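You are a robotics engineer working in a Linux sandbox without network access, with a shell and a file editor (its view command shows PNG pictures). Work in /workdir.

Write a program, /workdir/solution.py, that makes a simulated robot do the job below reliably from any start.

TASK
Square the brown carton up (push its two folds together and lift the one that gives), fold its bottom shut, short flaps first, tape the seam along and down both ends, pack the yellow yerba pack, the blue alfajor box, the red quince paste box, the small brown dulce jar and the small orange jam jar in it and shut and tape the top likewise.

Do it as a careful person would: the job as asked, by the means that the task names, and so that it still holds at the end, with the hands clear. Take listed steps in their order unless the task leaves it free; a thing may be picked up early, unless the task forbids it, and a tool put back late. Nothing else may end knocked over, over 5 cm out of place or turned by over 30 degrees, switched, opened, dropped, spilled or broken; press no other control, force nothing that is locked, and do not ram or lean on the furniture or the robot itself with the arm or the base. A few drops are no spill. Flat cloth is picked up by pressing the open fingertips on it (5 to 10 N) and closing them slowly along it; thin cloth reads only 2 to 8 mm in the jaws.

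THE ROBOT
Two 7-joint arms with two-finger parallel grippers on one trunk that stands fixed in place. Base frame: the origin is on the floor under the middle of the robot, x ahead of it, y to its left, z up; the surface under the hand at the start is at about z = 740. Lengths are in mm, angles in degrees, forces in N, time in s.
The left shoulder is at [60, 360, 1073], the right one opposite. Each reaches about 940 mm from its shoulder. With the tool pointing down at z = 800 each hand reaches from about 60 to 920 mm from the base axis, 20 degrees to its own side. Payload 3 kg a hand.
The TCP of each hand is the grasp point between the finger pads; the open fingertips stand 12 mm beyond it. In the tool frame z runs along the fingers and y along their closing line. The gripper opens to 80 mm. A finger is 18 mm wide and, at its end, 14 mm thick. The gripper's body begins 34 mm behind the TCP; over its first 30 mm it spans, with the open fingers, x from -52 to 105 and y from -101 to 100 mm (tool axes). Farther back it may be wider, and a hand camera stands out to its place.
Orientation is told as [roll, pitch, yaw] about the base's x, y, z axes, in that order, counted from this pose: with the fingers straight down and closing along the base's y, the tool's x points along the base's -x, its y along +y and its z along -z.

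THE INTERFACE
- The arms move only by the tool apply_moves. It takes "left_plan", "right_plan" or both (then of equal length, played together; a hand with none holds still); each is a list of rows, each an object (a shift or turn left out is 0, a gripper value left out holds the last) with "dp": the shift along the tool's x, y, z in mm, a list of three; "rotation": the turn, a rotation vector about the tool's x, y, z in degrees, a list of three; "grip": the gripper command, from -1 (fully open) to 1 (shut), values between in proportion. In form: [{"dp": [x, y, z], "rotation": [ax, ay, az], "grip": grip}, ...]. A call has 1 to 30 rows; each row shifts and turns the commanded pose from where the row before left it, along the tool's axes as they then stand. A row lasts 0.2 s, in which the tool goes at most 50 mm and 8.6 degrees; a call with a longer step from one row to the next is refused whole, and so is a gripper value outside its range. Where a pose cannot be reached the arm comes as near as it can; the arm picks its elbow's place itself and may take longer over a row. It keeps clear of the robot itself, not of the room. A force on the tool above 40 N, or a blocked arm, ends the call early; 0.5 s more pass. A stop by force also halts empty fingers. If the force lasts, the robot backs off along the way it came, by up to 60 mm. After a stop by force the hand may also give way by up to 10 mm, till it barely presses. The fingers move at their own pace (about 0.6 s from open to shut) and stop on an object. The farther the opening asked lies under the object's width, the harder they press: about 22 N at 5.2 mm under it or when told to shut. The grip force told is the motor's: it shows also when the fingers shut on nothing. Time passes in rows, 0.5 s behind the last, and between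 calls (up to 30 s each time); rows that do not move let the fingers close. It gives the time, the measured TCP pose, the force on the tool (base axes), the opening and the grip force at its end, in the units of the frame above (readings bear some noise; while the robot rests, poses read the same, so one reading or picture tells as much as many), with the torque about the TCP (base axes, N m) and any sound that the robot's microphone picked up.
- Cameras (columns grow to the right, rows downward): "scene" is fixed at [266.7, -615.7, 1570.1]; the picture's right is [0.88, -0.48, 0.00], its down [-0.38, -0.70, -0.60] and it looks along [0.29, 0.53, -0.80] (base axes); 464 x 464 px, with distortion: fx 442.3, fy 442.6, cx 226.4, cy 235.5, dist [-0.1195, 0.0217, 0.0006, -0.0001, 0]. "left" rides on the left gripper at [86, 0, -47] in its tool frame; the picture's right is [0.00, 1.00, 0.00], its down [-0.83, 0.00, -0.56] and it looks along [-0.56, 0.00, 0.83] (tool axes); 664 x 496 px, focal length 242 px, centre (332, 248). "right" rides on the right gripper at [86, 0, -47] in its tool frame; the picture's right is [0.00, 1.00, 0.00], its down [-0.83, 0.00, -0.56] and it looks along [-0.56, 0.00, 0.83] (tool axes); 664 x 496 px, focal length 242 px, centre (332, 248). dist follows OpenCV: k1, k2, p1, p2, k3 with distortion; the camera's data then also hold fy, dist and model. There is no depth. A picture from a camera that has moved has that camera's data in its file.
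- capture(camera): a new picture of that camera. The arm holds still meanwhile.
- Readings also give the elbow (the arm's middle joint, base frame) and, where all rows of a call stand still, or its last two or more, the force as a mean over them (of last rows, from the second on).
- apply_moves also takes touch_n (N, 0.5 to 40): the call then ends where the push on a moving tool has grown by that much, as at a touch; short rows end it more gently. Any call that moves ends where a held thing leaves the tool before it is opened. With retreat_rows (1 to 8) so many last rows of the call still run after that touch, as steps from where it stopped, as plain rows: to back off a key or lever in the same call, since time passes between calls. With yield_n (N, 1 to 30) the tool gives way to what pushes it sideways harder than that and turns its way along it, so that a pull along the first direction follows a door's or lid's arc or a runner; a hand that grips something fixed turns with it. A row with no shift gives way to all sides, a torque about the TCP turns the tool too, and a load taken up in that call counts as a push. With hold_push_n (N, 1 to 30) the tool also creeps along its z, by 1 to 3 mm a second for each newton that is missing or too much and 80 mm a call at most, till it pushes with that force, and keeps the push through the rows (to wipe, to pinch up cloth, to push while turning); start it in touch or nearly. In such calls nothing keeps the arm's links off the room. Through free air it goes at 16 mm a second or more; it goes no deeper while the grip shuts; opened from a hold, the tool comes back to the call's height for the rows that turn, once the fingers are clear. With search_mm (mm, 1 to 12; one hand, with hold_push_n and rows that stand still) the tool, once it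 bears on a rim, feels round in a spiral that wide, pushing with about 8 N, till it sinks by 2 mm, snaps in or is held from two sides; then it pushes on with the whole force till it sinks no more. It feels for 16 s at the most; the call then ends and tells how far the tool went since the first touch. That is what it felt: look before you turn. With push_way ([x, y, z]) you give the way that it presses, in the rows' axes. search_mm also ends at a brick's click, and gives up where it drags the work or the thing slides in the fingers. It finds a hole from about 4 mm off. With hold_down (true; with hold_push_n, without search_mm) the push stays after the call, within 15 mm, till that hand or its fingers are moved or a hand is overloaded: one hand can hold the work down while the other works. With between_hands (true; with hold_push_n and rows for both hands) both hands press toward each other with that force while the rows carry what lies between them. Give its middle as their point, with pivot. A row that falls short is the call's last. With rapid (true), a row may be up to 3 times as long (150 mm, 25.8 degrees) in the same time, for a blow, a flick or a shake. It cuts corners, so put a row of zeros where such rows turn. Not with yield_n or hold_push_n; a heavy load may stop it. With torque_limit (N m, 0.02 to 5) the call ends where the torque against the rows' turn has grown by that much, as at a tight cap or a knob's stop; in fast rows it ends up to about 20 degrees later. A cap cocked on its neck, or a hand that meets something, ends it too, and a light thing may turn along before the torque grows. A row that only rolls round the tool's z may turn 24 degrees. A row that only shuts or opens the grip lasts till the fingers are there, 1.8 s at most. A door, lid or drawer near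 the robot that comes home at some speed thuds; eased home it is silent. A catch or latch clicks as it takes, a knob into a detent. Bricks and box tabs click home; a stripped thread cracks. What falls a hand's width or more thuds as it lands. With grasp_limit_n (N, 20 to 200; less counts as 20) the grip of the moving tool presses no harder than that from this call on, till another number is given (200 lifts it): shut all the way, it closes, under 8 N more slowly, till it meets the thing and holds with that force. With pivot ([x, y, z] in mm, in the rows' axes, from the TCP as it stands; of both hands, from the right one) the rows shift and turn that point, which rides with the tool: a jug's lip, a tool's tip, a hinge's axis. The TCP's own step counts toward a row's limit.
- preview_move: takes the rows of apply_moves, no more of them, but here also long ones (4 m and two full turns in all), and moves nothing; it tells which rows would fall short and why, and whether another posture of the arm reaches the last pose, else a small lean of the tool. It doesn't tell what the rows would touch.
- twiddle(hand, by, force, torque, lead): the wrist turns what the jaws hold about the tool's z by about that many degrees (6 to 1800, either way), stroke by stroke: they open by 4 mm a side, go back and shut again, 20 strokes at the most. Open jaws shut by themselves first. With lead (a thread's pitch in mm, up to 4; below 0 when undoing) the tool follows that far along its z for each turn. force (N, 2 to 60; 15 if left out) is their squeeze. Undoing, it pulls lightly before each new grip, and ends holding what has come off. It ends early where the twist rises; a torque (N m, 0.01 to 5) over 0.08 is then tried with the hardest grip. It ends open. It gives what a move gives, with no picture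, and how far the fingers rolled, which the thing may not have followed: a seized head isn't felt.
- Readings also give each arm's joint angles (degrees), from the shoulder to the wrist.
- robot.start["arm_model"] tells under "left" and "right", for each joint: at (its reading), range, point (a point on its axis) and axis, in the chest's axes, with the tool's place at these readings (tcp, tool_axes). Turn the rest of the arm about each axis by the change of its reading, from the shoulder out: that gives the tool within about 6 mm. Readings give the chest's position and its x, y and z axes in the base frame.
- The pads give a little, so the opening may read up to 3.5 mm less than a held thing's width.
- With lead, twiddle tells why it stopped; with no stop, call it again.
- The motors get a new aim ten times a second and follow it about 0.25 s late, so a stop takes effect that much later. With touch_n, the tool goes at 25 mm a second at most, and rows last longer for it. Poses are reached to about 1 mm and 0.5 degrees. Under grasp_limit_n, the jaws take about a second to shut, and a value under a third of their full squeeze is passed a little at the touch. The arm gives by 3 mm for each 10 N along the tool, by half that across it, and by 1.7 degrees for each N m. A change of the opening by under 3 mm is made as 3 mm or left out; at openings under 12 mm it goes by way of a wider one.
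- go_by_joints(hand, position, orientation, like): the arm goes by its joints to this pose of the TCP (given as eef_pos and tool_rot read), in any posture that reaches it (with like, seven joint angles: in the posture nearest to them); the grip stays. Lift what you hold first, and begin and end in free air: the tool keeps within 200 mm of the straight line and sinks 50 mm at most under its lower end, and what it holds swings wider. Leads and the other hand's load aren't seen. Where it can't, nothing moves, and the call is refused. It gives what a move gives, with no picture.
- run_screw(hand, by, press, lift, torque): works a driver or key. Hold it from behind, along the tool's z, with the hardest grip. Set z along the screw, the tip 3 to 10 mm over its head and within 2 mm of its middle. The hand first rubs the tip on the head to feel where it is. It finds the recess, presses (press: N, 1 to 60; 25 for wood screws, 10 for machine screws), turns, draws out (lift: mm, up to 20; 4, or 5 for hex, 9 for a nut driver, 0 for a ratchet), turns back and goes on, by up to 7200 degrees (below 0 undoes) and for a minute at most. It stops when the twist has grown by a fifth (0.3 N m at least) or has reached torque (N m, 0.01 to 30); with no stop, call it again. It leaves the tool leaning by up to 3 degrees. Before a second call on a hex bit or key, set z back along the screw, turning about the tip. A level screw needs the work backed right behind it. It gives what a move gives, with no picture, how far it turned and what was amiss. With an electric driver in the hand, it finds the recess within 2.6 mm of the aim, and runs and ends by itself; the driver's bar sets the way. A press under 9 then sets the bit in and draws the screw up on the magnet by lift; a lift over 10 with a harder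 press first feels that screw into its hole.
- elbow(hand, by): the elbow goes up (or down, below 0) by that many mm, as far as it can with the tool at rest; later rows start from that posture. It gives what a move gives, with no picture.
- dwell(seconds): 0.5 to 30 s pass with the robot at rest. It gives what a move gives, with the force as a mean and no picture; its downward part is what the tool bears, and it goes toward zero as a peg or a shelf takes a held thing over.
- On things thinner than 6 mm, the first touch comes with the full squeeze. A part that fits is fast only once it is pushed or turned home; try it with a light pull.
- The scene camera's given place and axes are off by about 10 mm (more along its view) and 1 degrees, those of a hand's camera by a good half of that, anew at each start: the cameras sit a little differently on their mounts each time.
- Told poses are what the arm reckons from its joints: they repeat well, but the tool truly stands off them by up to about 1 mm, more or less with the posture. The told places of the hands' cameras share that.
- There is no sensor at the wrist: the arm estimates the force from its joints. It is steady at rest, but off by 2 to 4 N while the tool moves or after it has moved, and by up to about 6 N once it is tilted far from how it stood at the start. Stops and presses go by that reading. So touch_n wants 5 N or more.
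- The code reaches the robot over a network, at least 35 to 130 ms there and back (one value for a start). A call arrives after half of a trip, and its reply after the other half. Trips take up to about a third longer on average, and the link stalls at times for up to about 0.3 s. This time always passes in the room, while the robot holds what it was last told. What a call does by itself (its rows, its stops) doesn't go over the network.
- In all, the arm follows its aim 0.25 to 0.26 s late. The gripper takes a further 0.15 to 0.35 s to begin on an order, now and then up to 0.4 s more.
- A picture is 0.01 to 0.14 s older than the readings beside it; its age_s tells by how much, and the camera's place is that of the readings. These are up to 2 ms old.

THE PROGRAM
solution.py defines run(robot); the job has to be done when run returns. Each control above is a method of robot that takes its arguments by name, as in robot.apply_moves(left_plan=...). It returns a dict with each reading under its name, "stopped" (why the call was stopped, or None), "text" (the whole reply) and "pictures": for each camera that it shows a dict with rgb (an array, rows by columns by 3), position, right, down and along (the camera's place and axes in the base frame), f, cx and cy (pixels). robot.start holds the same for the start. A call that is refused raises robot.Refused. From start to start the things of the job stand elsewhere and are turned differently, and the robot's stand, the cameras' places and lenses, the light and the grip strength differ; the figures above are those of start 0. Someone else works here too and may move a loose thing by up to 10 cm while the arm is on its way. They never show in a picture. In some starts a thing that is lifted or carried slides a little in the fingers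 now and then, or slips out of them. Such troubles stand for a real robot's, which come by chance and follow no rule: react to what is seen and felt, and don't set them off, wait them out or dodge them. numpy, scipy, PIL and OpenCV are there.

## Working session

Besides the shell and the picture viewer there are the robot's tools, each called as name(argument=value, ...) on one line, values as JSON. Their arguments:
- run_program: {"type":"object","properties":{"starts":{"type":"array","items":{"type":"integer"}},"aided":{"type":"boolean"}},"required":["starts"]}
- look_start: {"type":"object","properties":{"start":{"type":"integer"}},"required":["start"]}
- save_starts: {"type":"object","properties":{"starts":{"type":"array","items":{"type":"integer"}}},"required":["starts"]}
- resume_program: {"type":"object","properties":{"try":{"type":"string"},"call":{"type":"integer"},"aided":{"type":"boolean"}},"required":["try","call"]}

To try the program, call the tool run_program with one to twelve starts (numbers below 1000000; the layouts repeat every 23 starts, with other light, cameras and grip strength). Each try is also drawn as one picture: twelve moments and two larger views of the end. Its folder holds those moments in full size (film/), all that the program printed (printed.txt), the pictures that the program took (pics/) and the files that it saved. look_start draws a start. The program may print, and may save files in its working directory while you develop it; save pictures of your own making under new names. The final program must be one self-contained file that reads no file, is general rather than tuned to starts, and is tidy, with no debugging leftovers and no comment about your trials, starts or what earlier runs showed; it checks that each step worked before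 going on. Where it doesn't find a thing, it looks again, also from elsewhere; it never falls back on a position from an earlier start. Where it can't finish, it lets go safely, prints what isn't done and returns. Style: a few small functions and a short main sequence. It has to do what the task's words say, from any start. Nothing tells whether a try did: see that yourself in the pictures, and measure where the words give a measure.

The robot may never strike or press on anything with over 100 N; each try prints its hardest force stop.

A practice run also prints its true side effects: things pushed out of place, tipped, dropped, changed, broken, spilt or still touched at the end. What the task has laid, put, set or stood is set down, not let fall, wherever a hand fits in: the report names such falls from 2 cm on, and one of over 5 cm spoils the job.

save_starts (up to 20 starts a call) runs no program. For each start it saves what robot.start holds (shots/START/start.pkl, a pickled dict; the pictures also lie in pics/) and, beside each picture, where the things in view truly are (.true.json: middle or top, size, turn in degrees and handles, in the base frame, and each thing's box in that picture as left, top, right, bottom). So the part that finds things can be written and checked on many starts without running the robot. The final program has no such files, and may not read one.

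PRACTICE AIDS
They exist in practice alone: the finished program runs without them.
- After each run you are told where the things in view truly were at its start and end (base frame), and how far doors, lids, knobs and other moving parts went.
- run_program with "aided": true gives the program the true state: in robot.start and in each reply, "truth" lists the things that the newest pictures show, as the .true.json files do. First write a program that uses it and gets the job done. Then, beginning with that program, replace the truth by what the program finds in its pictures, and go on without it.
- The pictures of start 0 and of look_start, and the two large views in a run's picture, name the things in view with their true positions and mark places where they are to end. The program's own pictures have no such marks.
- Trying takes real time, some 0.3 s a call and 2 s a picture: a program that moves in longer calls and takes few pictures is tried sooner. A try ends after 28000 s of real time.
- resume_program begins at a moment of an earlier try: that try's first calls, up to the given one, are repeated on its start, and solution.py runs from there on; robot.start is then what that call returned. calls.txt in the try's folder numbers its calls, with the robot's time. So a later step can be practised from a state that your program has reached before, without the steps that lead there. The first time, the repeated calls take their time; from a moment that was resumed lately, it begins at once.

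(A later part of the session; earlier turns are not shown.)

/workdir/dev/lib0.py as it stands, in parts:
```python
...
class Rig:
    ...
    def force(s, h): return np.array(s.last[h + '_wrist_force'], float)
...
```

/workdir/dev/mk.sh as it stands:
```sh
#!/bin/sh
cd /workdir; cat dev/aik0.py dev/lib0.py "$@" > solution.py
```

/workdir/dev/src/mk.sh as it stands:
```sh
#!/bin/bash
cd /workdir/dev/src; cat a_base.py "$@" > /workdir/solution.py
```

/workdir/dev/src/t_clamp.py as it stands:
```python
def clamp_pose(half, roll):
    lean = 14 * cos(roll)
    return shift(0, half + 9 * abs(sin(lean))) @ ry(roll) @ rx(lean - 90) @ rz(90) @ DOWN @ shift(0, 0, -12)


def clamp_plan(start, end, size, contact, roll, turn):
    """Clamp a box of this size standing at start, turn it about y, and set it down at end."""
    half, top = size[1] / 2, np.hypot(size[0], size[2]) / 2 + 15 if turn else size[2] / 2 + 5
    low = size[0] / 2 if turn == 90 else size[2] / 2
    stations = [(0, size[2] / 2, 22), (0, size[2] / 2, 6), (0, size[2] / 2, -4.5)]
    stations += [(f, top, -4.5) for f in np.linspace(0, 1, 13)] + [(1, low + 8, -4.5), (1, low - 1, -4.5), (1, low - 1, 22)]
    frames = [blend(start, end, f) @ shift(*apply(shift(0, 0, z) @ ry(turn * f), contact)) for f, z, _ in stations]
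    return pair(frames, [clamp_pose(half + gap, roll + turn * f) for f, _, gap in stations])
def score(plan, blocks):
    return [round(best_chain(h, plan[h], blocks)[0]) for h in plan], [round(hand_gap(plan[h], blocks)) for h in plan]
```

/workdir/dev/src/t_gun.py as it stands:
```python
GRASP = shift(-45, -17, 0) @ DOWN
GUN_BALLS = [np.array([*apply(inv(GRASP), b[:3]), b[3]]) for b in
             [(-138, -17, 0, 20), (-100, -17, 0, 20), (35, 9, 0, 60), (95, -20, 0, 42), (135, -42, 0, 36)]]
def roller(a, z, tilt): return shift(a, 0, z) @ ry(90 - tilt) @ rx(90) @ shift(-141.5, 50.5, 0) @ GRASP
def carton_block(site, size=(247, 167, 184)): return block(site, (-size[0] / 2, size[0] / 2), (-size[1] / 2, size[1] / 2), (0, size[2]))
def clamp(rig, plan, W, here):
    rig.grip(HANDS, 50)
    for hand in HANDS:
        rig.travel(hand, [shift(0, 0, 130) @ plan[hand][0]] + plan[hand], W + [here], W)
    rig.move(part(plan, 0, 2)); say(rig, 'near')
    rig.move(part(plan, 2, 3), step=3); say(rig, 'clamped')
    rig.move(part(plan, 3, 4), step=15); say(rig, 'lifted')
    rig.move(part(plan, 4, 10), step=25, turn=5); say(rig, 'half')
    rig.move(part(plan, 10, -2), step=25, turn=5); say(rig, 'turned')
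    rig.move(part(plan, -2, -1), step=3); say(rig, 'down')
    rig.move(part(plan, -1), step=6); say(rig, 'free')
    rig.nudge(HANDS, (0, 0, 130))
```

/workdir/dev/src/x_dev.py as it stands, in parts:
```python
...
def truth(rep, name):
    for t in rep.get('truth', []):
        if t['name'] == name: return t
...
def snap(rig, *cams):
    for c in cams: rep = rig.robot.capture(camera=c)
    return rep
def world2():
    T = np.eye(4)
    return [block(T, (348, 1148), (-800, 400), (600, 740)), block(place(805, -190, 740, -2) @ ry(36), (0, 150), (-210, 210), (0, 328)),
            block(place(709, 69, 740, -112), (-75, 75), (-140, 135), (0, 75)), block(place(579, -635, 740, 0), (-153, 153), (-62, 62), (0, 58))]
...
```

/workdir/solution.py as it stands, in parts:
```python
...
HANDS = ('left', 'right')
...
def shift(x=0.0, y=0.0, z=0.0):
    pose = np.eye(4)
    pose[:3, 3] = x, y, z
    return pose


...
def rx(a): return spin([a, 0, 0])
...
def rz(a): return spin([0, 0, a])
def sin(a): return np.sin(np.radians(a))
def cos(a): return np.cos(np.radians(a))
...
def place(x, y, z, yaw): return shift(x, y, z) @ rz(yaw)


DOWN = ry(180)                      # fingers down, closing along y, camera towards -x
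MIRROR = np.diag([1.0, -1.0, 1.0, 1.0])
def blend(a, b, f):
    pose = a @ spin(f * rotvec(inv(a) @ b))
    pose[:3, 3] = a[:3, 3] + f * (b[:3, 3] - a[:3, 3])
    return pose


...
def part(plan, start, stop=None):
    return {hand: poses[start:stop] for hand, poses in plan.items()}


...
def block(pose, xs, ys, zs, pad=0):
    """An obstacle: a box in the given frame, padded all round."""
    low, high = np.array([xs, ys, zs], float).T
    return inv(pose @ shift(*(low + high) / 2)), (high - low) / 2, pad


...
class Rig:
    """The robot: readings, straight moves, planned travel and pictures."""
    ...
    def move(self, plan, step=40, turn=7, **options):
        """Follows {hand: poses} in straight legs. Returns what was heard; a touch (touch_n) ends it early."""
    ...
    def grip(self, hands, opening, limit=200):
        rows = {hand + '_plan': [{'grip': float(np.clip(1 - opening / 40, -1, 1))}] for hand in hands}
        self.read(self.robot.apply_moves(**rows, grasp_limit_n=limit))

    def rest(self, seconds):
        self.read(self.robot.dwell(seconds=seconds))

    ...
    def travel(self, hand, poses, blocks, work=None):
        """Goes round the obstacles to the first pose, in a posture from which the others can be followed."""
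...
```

View /workdir/dev/a.png

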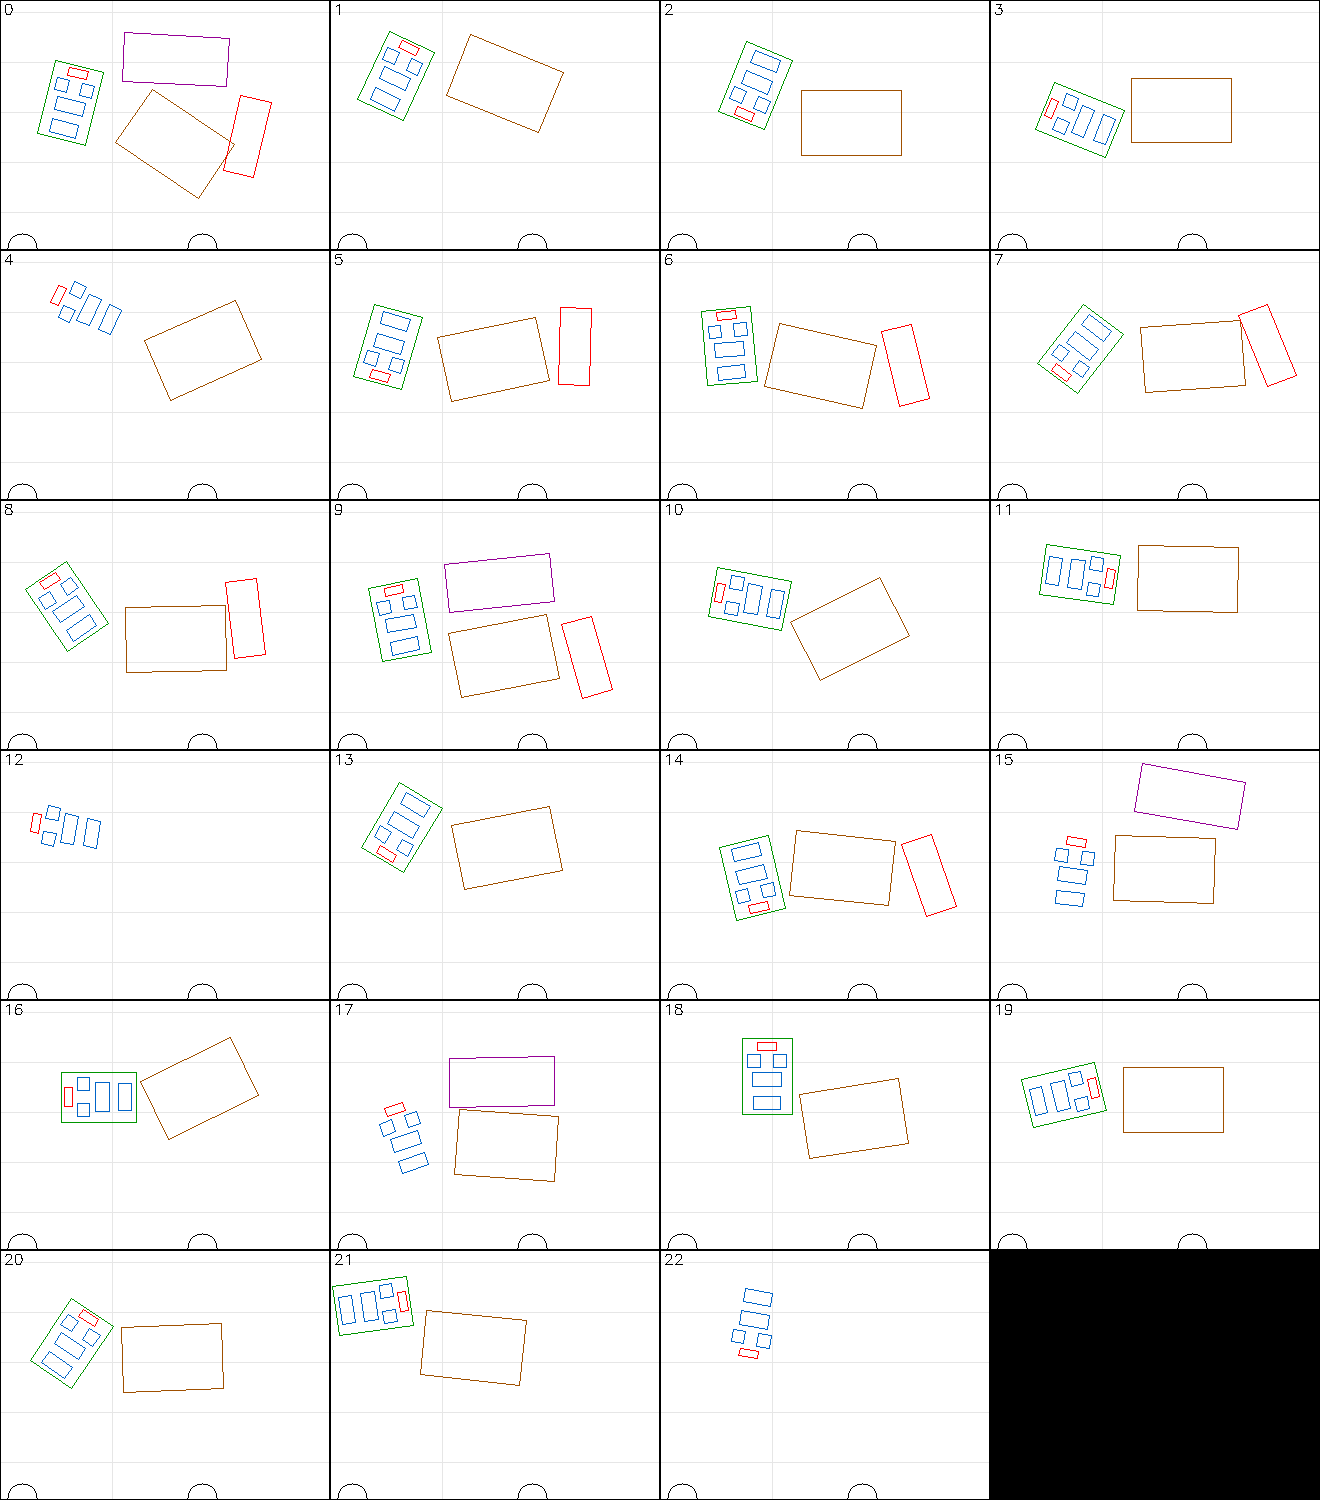

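```bash
cd /workdir/dev/src; cat > t_square.py <<'EOF'
def drag_plan(start, end):
    press = shift(0, -80, 17) @ DOWN
    return [shift(0, 0, 90) @ start @ press, shift(0, 0, 20) @ start @ press, *(blend(start, end, f) @ press for f in np.linspace(0, 1, 5)), shift(0, 0, 90) @ end @ press]
def fold_push(y, z, lean):
    """The edges of both left fingers against a fold at (y, z)."""
    return shift(0, y, z) @ rx(-lean) @ rz(-90) @ DOWN @ shift(9, 0, -7)
def slid(angle): return 160 * (1 - cos(min(angle, 90)))
def stop_pose(angle, squeeze): return fold_push(120 - slid(angle) - squeeze, 8 + max(angle - 58, 0) / 8, max(-10, angle - 58))
def straddle(angle, press, back=0):
    """One right finger on the upper wall, the other behind the fold."""
    y = -120 - slid(angle) - 160 * cos(angle) - max(1, (3.5 - 12 * cos(angle)) / sin(angle)) - back
    return shift(0, y, 7 + 160 * sin(angle) - 15.5 - press) @ rx(15) @ DOWN @ shift(0, 30, -12)
def square_plans(flat):
    steps = [(0, -14, 100), (0, -14, 14), (0, -14, 0), (0, 1, 0), (2, 6, 0), (7, 7, 0), (15, 5, 0), (30, 3, 0), (45, 1, 0), (62, 0, 0)]
    lift = {'left': [flat @ shift(0, 0, up) @ stop_pose(a, s) for a, s, up in steps],
            'right': [flat @ MIRROR @ fold_push(280 - s, max(7, 3.5 + 160 * sin(a)) + up, -14) @ MIRROR for a, s, up in steps]}
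    back = [(45, 0), (25, -5), (25, -15)]
    lift['left'] += [lift['left'][-1]] * 4
    lift['right'] += [flat @ MIRROR @ fold_push(120 + slid(62) + 160 * cos(a) - s, 3.5 + 160 * sin(a), -14) @ MIRROR for a, s in back]
    lift['right'].append(shift(0, 0, 90) @ lift['right'][-1])
    def held(a): return flat @ shift(0, slid(a) - slid(max(a, 62)), 0)
    angles = [35, 50, 62, 75, 85, 93]
    upright = {'right': [shift(0, 0, 90) @ held(25) @ straddle(25, 0, 12), held(25) @ straddle(25, 0, 12), held(25) @ straddle(25, 0)] + [held(a) @ straddle(a, 2.5 * (a > 80)) for a in angles],
               'left': [flat @ stop_pose(max(a, 62), 0) for a in [0, 0, 0] + angles]}
    clear = [shift(0, 0, 0) @ flat @ shift(0, 25, 25) @ stop_pose(93, 0), flat @ shift(0, 60, 130) @ stop_pose(93, 0), flat @ shift(0, 170, 230) @ stop_pose(58, 0) @ shift(0, 0, 0)]
    return lift, upright, clear
EOF
cat > e20a.py <<'EOF'
def wall(rig):
    c = truth(rig.reply, 'brown carton'); w = [t for t in rig.reply['truth'] if t['name'] in ('brown carton left wall', 'brown carton right wall')]
    return (c and (c['centre'], c['yaw'], c['tilt'])), w and w[0]['now'], rig.force['left'].round(0), rig.force['right'].round(0)
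def run(robot):
    rig = Rig(robot); W = world2()
    def flat_now(): c = truth(rig.reply, 'brown carton'); return place(*c['centre'][:2], 740, c['yaw'] + 90)
    flat = flat_now(); goal = place(530, -215, 740, 8)
    way = drag_plan(flat, goal); rig.travel('right', way, W); rig.move({'right': way[1:2]}, step=25); rig.move({'right': way[2:3]}, step=4); print('press', *wall(rig))
    rig.move({'right': way[3:-1]}, step=12, turn=3); rig.move({'right': way[-1:]}); print('dragged', *wall(rig))
    flat = flat_now(); lift, upright, clear = square_plans(flat)
    over = [flat @ straddle(a, 2.5) for a in (100, 110, 125, 140, 150)]; back = [flat @ straddle(a, 0) for a in (130, 110)] + [flat @ straddle(100, -8, 15), flat @ straddle(95, -90, 30)]
    print(score(lift, W), score(upright, W), score({'right': over + back}, W))
    rig.grip(['left'], 50); rig.grip(['right'], 60)
    rig.travel('left', lift['left'] + upright['left'] + clear, W); rig.travel('right', lift['right'], W)
    rig.move(part(lift, 1, 2), step=25)
    for k in range(2, 13): rig.move(part(lift, k, k + 1), step=5); k in (3, 4, 5, 6, 9, 12) and print(k, *wall(rig))
    rig.move(part(lift, 13))
    rig.travel('right', upright['right'] + over + back, W + [block(flat, (-130, 130), (-340, 40), (0, 110))], W)
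    rig.move(part(upright, 1, 2), step=12); print('on', *wall(rig))
    for k in range(2, 9): rig.move(part(upright, k, k + 1), step=6); k > 4 and print(k, *wall(rig))
    rig.move({'left': clear}, step=20); print('clear', *wall(rig))
    for p in over: rig.move({'right': [p]}, step=6); print(*wall(rig))
    rig.move({'right': back}, step=10); rig.rest(5); print('rest', *wall(rig)); rig.rest(25); print('rest', *wall(rig))
    snap(rig, 'left', 'right', 'scene')
EOF
./mk.sh x_dev.py t_clamp.py t_gun.py t_square.py e20a.py; python3 -m py_compile /workdir/solution.py
```

```text
(no output)
```

run_program(starts=[2], aided=true)

```text
start 2: the program crashed; ended at 36 s after 25 calls; force stops 1, the hardest at 40 N; side effects: none; picture: runs/058_start2/film.png
truly, at the start (base frame, mm): brown carton middle [560.0, -235.0, 742.0], turned -90.0 degrees; yellow yerba pack middle [721.0, 64.0, 775.0], turned -112.0 degrees; brown carton inside top [515.0, -235.0, 823.0], turned -90.0 degrees; blue alfajor box middle [806.0, 29.0, 771.0], turned -112.0 degrees; red quince paste box middle [596.0, 115.0, 767.0], turned -112.0 degrees; small brown dulce jar middle [671.0, 140.0, 779.0], turned -112.0 degrees; small orange jam jar middle [632.0, 44.0, 779.0], turned -112.0 degrees; brown carton front bottom flap middle [469.0, -235.0, 742.0], turned to 0.0 degrees (shut 90.0, open 0.0); brown carton left bottom flap middle [473.0, -195.0, 748.0], turned to 0.0 degrees (shut 90.0, open 0.0); brown carton back bottom flap middle [469.0, -395.0, 751.0], turned to 0.0 degrees (shut 90.0, open 0.0); brown carton left wall middle [560.0, -195.0, 748.0], turned to 2.0 degrees (shut 90.0, open 0.0); brown carton back wall middle [560.0, -395.0, 751.0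], turned to 178.0 degrees (shut 90.0, open 0.0); brown carton front top flap middle [651.0, -235.0, 742.0], turned to 0.0 degrees (shut 90.0, open 0.0); brown carton left top flap middle [647.0, -195.0, 748.0], turned to 0.0 degrees (shut 90.0, open 0.0); brown carton back top flap middle [651.0, -395.0, 751.0], turned to 0.0 degrees (shut 90.0, open 0.0); green parts tray middle [709.0, 69.0, 746.0], turned -112.0 degrees
truly, at the end (base frame, mm): brown carton middle [538.0, -244.0, 742.0], turned -84.0 degrees; yellow yerba pack middle [721.0, 64.0, 775.0], turned -112.0 degrees; brown carton inside top [494.0, -249.0, 824.0], turned -84.0 degrees; blue alfajor box middle [806.0, 29.0, 771.0], turned -112.0 degrees; red quince paste box middle [596.0, 115.0, 767.0], turned -112.0 degrees; small brown dulce jar middle [671.0, 140.0, 779.0], turned -112.0 degrees; small orange jam jar middle [632.0, 44.0, 779.0], turned -112.0 degrees; brown carton left wall middle [534.0, -204.0, 748.0], turned to 2.0 degrees (shut 90.0, open 0.0); brown carton left top flap middle [621.0, -194.0, 748.0], turned to 0.2 degrees (shut 90.0, open 0.0); brown carton left bottom flap middle [447.0, -214.0, 748.0], turned to 0.2 degrees (shut 90.0, open 0.0); brown carton right wall middle [560.0, -443.0, 745.0], turned to 2.0 degrees (shut 90.0, open 0.0); brown carton back wall middle [556.0, -403.0, 751.0], turned to 178.0 degrees (shut 90.0, open 0.0); red tape gun middle [579.0, -635.0, 769.0], turned 0.0 degrees; brown carton front top flap middle [629.0, -234.0, 742.0], turned to -0.0 degrees (shut 90.0, open 0.0); brown carton front bottom flap middle [448.0, -254.0, 742.0], turned to -0.0 degrees (shut 90.0, open 0.0); brown carton right top flap middle [647.0, -433.0, 745.0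], turned to 0.0 degrees (shut 90.0, open 0.0)
truly, parts that move: brown carton front bottom flap turns from 90 (shut) to 0 (open) degrees: 0 at the start, 0 to 0 on the way, -0 at the end; brown carton left bottom flap turns from 90 (shut) to 0 (open) degrees: 0 at the start, 0 to 0.2 on the way, 0.2 at the end; brown carton back bottom flap turns from 90 (shut) to 0 (open) degrees: 0 at the start, 0 to 0.4 on the way, 0.4 at the end; brown carton left wall turns from 90 (shut) to 0 (open) degrees: 2 at the start, 2 to 2.2 on the way, 2 at the end; brown carton back wall turns from 90 (shut) to 0 (open) degrees: 178 at the start, 177.8 to 178 on the way, 178 at the end; brown carton front top flap turns from 90 (shut) to 0 (open) degrees: 0 at the start, 0 to 0 on the way, -0 at the end; brown carton left top flap turns from 90 (shut) to 0 (open) degrees: 0 at the start, 0 to 0.2 on the way, 0.2 at the end; brown carton back top flap turns from 90 (shut) to 0 (open) degrees: 0 at the start, 0 to 0.4 on the way, 0.4 at the end
press ([560.0, -235.0, 742.0], -90.0, 0) 2.0 [2. 1. 2.] [-6. -0. 21.]
dragged ([533.0, -217.0, 742.0], -83.0, 0) 2.0 [1. 1. 4.] [-0. -0. -1.]
([46, 39], [5, 6]) ([45, 37], [0, 0]) ([38], [68])
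3 ([533.0, -216.0, 742.0], -83.0, 0) 2.0 [-0.  6.  4.] [ 1. -3.  0.]
4 ([534.0, -217.0, 742.0], -83.0, 0) 2.0 [-2. 15.  6.] [  3. -14.  -1.]
5 ([534.0, -217.0, 747.0], -83.0, 2) 2.1 [-3. 20.  8.] [  4. -16.   0.]
6 ([535.0, -220.0, 753.0], -83.0, 6) 2.1 [-2. 19. 11.] [  1. -14.   0.]
TROUBLE ['stops so far: 1, the hardest at 40 N', 'stopped in row 7 (left hand): the force on the tool passed its limit at 40 N (the readings are from after the stop); the commanded pose is now the measured one'] [ 30.  54.  21.  86. -30.  55. -19.] [-22.  17.   6. 133. -34.  29. -83.] [[131.0, 220.0], [124.0, 220.0]]
Traceback (most recent call last):
  File "solution.py", line 426, in run
    for k in range(2, 13): rig.move(part(lift, k, k + 1), step=5); k in (3, 4, 5, 6, 9, 12) and print(k, *wall(rig))
                           ~~~~~~~~^^^^^^^^^^^^^^^^^^^^^^^^^^^^^^
  File "solution.py", line 350, in _loud_move
    try: return _move(self, plan, **k)
                ~~~~~^^^^^^^^^^^^^^^^^
  File "solution.py", line 231, in move
    raise Trouble(reply['stopped'] or 'an arm fell short of its aim')
<run_path>.Trouble: stopped in row 7 (left hand): the force on the tool passed its limit at 40 N (the readings are from after the stop); the commanded pose is now the measured one
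```

```bash
cd /workdir/dev/src; cat > t_square.py <<'EOF'
def drag_plan(start, end):
    press = shift(0, -80, 18) @ DOWN
    return [shift(0, 0, 90) @ start @ press, shift(0, 0, 20) @ start @ press, *(blend(start, end, f) @ press for f in np.linspace(0, 1, 5)), shift(0, 0, 90) @ end @ press]
def fold_push(y, z, lean, camera=1):
    """The edges of both left fingertips against a fold at (y, z); the camera is outside (1) or inside (-1)."""
    return shift(0, y, z) @ rx(-lean) @ rz(-90 * camera) @ DOWN @ shift(9 * camera, 0, -12)
def slid(angle): return 160 * (1 - cos(np.clip(angle, 55, 90)))
def straddle(angle, press, back=0):
    """One right finger on the upper wall, the other behind the fold."""
    y = -120 - slid(angle) - 160 * cos(angle) - max(1, (3.5 - 12 * cos(angle)) / sin(angle)) - back
    return shift(0, y, 160 * sin(angle) - 8.5 - press) @ rx(15) @ DOWN @ shift(0, 30, -12)
def lift_plan(flat):
    def left(angle, gap, up=0):
        lean = max(5, angle - 33)
        return flat @ fold_push(160 * cos(angle) - 40 + gap, 3 + 18 * sin(lean - 5) + up, lean, -1)
    def right(angle, gap, up=0, out=0):
        return flat @ MIRROR @ fold_push(280 + gap + out, max(3, 160 * sin(angle) - 2) + up, -14) @ MIRROR
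    steps = [(0, 14, 100), (0, 14, 14), (0, 14, 0), (0, -1, 0), (2, -7, 0), (6, -8, 0), (15, -5, 0), (30, -3, 0), (45, -1, 0), (55, 0, 0)]
    return {'left': [left(*s) for s in steps] + [left(55, 0), left(55, 0), left(55, 20), left(55, 50, 120)],
            'right': [right(*s) for s in steps] + [right(a, 160 * (cos(a) - cos(55)), up, out) for a, up, out in ((40, 0, 0), (25, 0, 5), (25, 0, 15), (25, 120, 15))]}
def raise_plan(flat):
    def stop(angle, gap=0, up=0):
        lean = max(4, angle - 58)
        return flat @ fold_push(120 - slid(angle) + gap, 3 + 18 * sin(lean - 4) + up, lean)
    angles = [25, 35, 50, 62, 75, 85, 93]
    right = [straddle(25, -90, 12), straddle(25, -30, 12), straddle(25, 0, 12)] + [straddle(a, 2.5 * (a > 80)) for a in angles]
    return {'left': [stop(0, 14, 100), stop(0, 14, 14), stop(0, 14)] + [stop(a) for a in angles] + [stop(93, 25, 25), stop(80, 70, 130), stop(70, 170, 230)],
            'right': [flat @ p for p in right + right[-1:] * 3]}
EOF
cat > e20a.py <<'EOF'
def wall(rig):
    c = truth(rig.reply, 'brown carton'); w = [t for t in rig.reply['truth'] if t['name'] in ('brown carton left wall', 'brown carton right wall')]
    return (c and (c['centre'], c['yaw'], c['tilt'])), w and w[0]['now'], rig.force['left'].round(0), rig.force['right'].round(0)
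def run(robot):
    rig = Rig(robot); W = world2()
    def flat_now(): c = truth(rig.reply, 'brown carton'); return place(*c['centre'][:2], 740, c['yaw'] + 90)
    flat = flat_now(); goal = place(530, -215, 740, 8)
    way = drag_plan(flat, goal); rig.travel('right', way, W); rig.move({'right': way[1:2]}, step=25); rig.move({'right': way[2:3]}, step=4)
    rig.move({'right': way[3:-1]}, step=12, turn=3); rig.move({'right': way[-1:]}); print('dragged', *wall(rig))
    flat = flat_now(); lift, upright = lift_plan(flat), raise_plan(flat)
    over = [flat @ straddle(a, 2.5) for a in (100, 110, 125, 140, 150)]; back = [flat @ straddle(a, 0) for a in (130, 110)] + [flat @ straddle(100, -8, 15), flat @ straddle(95, -90, 30)]
    print(score(lift, W[1:]), score(upright, W[1:]), score({'right': over + back}, W))
    rig.grip(['left'], 50); rig.grip(['right'], 60)
    for h in HANDS: rig.travel(h, lift[h], W)
    rig.move(part(lift, 1, 2), step=25)
    for k in range(2, 13): rig.move(part(lift, k, k + 1), step=5); k in (3, 4, 5, 6, 9, 12) and print(k, *wall(rig))
    rig.move(part(lift, 13)); C = [block(flat, (-130, 130), (-340, 40), (0, 110))]
    rig.travel('left', upright['left'], W + C, W); rig.travel('right', upright['right'] + over + back, W + C, W)
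    rig.move(part(upright, 1, 2), step=25); rig.move(part(upright, 2, 3), step=6); print('on', *wall(rig))
    for k in range(3, 10): rig.move(part(upright, k, k + 1), step=6); k > 5 and print(k, *wall(rig))
    rig.move(part(upright, 10), step=20); print('clear', *wall(rig))
    for p in over: rig.move({'right': [p]}, step=6); print(*wall(rig))
    rig.move({'right': back}, step=10); rig.rest(5); print('rest', *wall(rig)); rig.rest(25); print('rest', *wall(rig))
    snap(rig, 'left', 'right', 'scene')
EOF
./mk.sh x_dev.py t_clamp.py t_gun.py t_square.py e20a.py; python3 -m py_compile /workdir/solution.py
```

```text
(no output)
```

run_program(starts=[2], aided=true)

```text
start 2: the program ran to its end; ended at 135 s after 68 calls; force stops 0; side effects: none; picture: runs/059_start2/film.png
truly, at the start (base frame, mm): brown carton middle [560.0, -235.0, 742.0], turned -90.0 degrees; yellow yerba pack middle [721.0, 64.0, 775.0], turned -112.0 degrees; brown carton inside top [515.0, -235.0, 823.0], turned -90.0 degrees; blue alfajor box middle [806.0, 29.0, 771.0], turned -112.0 degrees; red quince paste box middle [596.0, 115.0, 767.0], turned -112.0 degrees; small brown dulce jar middle [671.0, 140.0, 779.0], turned -112.0 degrees; small orange jam jar middle [632.0, 44.0, 779.0], turned -112.0 degrees; brown carton front bottom flap middle [469.0, -235.0, 742.0], turned to 0.0 degrees (shut 90.0, open 0.0); brown carton left bottom flap middle [473.0, -195.0, 748.0], turned to 0.0 degrees (shut 90.0, open 0.0); brown carton back bottom flap middle [469.0, -395.0, 751.0], turned to 0.0 degrees (shut 90.0, open 0.0); brown carton left wall middle [560.0, -195.0, 748.0], turned to 2.0 degrees (shut 90.0, open 0.0); brown carton back wall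 middle [560.0, -395.0, 751.0], turned to 178.0 degrees (shut 90.0, open 0.0); brown carton front top flap middle [651.0, -235.0, 742.0], turned to 0.0 degrees (shut 90.0, open 0.0); brown carton left top flap middle [647.0, -195.0, 748.0], turned to 0.0 degrees (shut 90.0, open 0.0); brown carton back top flap middle [651.0, -395.0, 751.0], turned to 0.0 degrees (shut 90.0, open 0.0); green parts tray middle [709.0, 69.0, 746.0], turned -112.0 degrees
truly, at the end (base frame, mm): brown carton middle [554.0, -378.0, 742.0], turned -85.0 degrees; yellow yerba pack middle [721.0, 64.0, 775.0], turned -112.0 degrees; brown carton inside top [510.0, -382.0, 823.0], turned -85.0 degrees; blue alfajor box middle [806.0, 29.0, 771.0], turned -112.0 degrees; red quince paste box middle [596.0, 115.0, 767.0], turned -112.0 degrees; small brown dulce jar middle [671.0, 140.0, 779.0], turned -112.0 degrees; small orange jam jar middle [632.0, 44.0, 779.0], turned -112.0 degrees; brown carton back wall middle [569.0, -532.0, 787.0], turned to 165.0 degrees (shut 90.0, open 0.0); brown carton back bottom flap middle [478.0, -540.0, 787.0], turned to 0.0 degrees (shut 90.0, open 0.0); brown carton back top flap middle [660.0, -523.0, 787.0], turned to 0.0 degrees (shut 90.0, open 0.0); brown carton left wall middle [550.0, -335.0, 766.0], turned to 15.0 degrees (shut 90.0, open 0.0); brown carton left bottom flap middle [463.0, -343.0, 766.0], turned to 0.0 degrees (shut 90.0, open 0.0); brown carton front bottom flap middle [463.0, -386.0, 742.0], turned to 0.1 degrees (shut 90.0, open 0.0); brown carton left top flap middle [637.0, -327.0, 766.0], turned to 0.0 degrees (shut 90.0, open 0.0); brown carton front top flap middle [645.0, -369.0, 742.0], turned to 0.1 degrees (shut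 90.0, open 0.0); red tape gun middle [581.0, -700.0, 769.0], turned -19.0 degrees
truly, parts that move: brown carton front bottom flap turns from 90 (shut) to 0 (open) degrees: 0 at the start, 0 to 0.1 on the way, 0.1 at the end; brown carton left bottom flap turns from 90 (shut) to 0 (open) degrees: 0 at the start, 0 to 0 on the way, 0 at the end; brown carton back bottom flap turns from 90 (shut) to 0 (open) degrees: 0 at the start, 0 to 0 on the way, 0 at the end; brown carton left wall turns from 90 (shut) to 0 (open) degrees: 2 at the start, 2 to 56.1 on the way, 15 at the end; brown carton back wall turns from 90 (shut) to 0 (open) degrees: 178 at the start, 123.9 to 178 on the way, 165 at the end; brown carton front top flap turns from 90 (shut) to 0 (open) degrees: 0 at the start, 0 to 0.1 on the way, 0.1 at the end; brown carton left top flap turns from 90 (shut) to 0 (open) degrees: 0 at the start, 0 to 0 on the way, 0 at the end; brown carton back top flap turns from 90 (shut) to 0 (open) degrees: 0 at the start, 0 to 0 on the way, 0 at the end
dragged ([538.0, -219.0, 742.0], -86.0, 0) 2.0 [-0. -1.  2.] [ 0.  1. -1.]
([21, 38], [64, 11]) ([38, 43], [86, 0]) ([37], [68])
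3 ([540.0, -217.0, 742.0], -86.0, 0) 2.0 [0. 4. 2.] [ 1. -6.  0.]
4 ([541.0, -218.0, 742.0], -86.0, 0) 2.3 [-3. 18.  6.] [  2. -20.   0.]
5 ([541.0, -219.0, 742.0], -86.0, 0) 6.5 [-5. 20.  8.] [  2. -21.  -0.]
6 ([541.0, -223.0, 742.0], -86.0, 0) 15.5 [ 0. 15.  4.] [  1. -11.  -0.]
9 ([545.0, -285.0, 744.0], -86.0, 1) 56.1 [-1.  6.  0.] [ 0. -4.  0.]
12 ([544.0, -286.0, 742.0], -86.0, 0) 15.0 [-2. -2.  2.] [ 1.  1. -1.]
on ([544.0, -286.0, 742.0], -86.0, 0) 15.0 [-0. -0.  2.] [ 0. -0.  2.]
6 ([546.0, -303.0, 742.0], -86.0, 0) 14.0 [-1.  3.  2.] [-0. -1. -1.]
7 ([550.0, -337.0, 743.0], -85.0, 1) 14.2 [2. 2. 0.] [-1.  1. -1.]
8 ([553.0, -364.0, 745.0], -85.0, 1) 14.4 [0. 1. 1.] [-1.  0.  0.]
9 ([554.0, -378.0, 746.0], -85.0, 2) 15.0 [-0.  1. -1.] [ 0. -2.  1.]
clear ([554.0, -378.0, 742.0], -85.0, 0) 15.0 [-0.  0.  1.] [0. 0. 2.]
([554.0, -378.0, 742.0], -85.0, 0) 15.0 [-0.  0.  2.] [-1. -1.  0.]
([554.0, -378.0, 742.0], -85.0, 0) 15.0 [-0.  0.  2.] [-1. -2.  1.]
([554.0, -378.0, 742.0], -85.0, 0) 15.0 [-0.  0.  2.] [-0. -2.  1.]
([554.0, -378.0, 742.0], -85.0, 0) 15.0 [-1.  0.  2.] [ 0. -0.  2.]
([554.0, -378.0, 742.0], -85.0, 0) 15.0 [-1.  1.  2.] [-0.  0.  2.]
rest ([554.0, -378.0, 742.0], -85.0, 0) 15.0 [-1.  0.  2.] [-1.  1. -0.]
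rest ([554.0, -378.0, 742.0], -85.0, 0) 15.0 [-1.  1.  2.] [-1.  1. -0.]
```

```bash
cd /workdir; ls; ls dev dev/src; wc -l dev/src/*.py; cat dev/src/mk.sh
```

```text
__pycache__
dev
pics
runs
shots
solution.py
start0
dev:
a.png
aik.py
aik0.py
b.png
cam.py
clamp0.py
e1.py
e10.py
e11.py
e12.py
e13.py
e14.py
e15.py
e16.py
e17.py
e18.py
e19.py
e2.py
e3.py
e4.py
e5.py
e6.py
e7.py
e8.py
e9.py
flap0.py
gun0.py
k1.py
k2.py
k3.py
k4.py
k5.py
k6.py
k7.py
kin.py
lay.py
lib0.py
m0.png
m1.png
mk.sh
mont.py
s1.py
src
t.py
tape0.py
tr.py
v.py
variant.txt

dev/src:
a_base.py
e20a.py
e21a.py
e21b.py
e21c.py
e21d.py
e21e.py
e21f.py
e21g.py
e21h.py
e21i.py
e21j.py
e21k.py
e22a.py
e22b.py
mk.sh
t_clamp.py
t_gun.py
t_pack.py
t_square.py
t_tape.py
t_top.py
x_dev.py
  315 dev/src/a_base.py
   24 dev/src/e20a.py
   14 dev/src/e21a.py
    9 dev/src/e21b.py
    5 dev/src/e21c.py
   17 dev/src/e21d.py
   12 dev/src/e21e.py
   15 dev/src/e21f.py
    5 dev/src/e21g.py
    8 dev/src/e21h.py
   27 dev/src/e21i.py
   34 dev/src/e21j.py
   33 dev/src/e21k.py
   25 dev/src/e22a.py
   19 dev/src/e22b.py
   15 dev/src/t_clamp.py
   17 dev/src/t_gun.py
   60 dev/src/t_pack.py
   28 dev/src/t_square.py
   27 dev/src/t_tape.py
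   16 dev/src/t_top.py
   37 dev/src/x_dev.py
  762 total
#!/bin/bash
cd /workdir/dev/src; cat a_base.py "$@" > /workdir/solution.py
```

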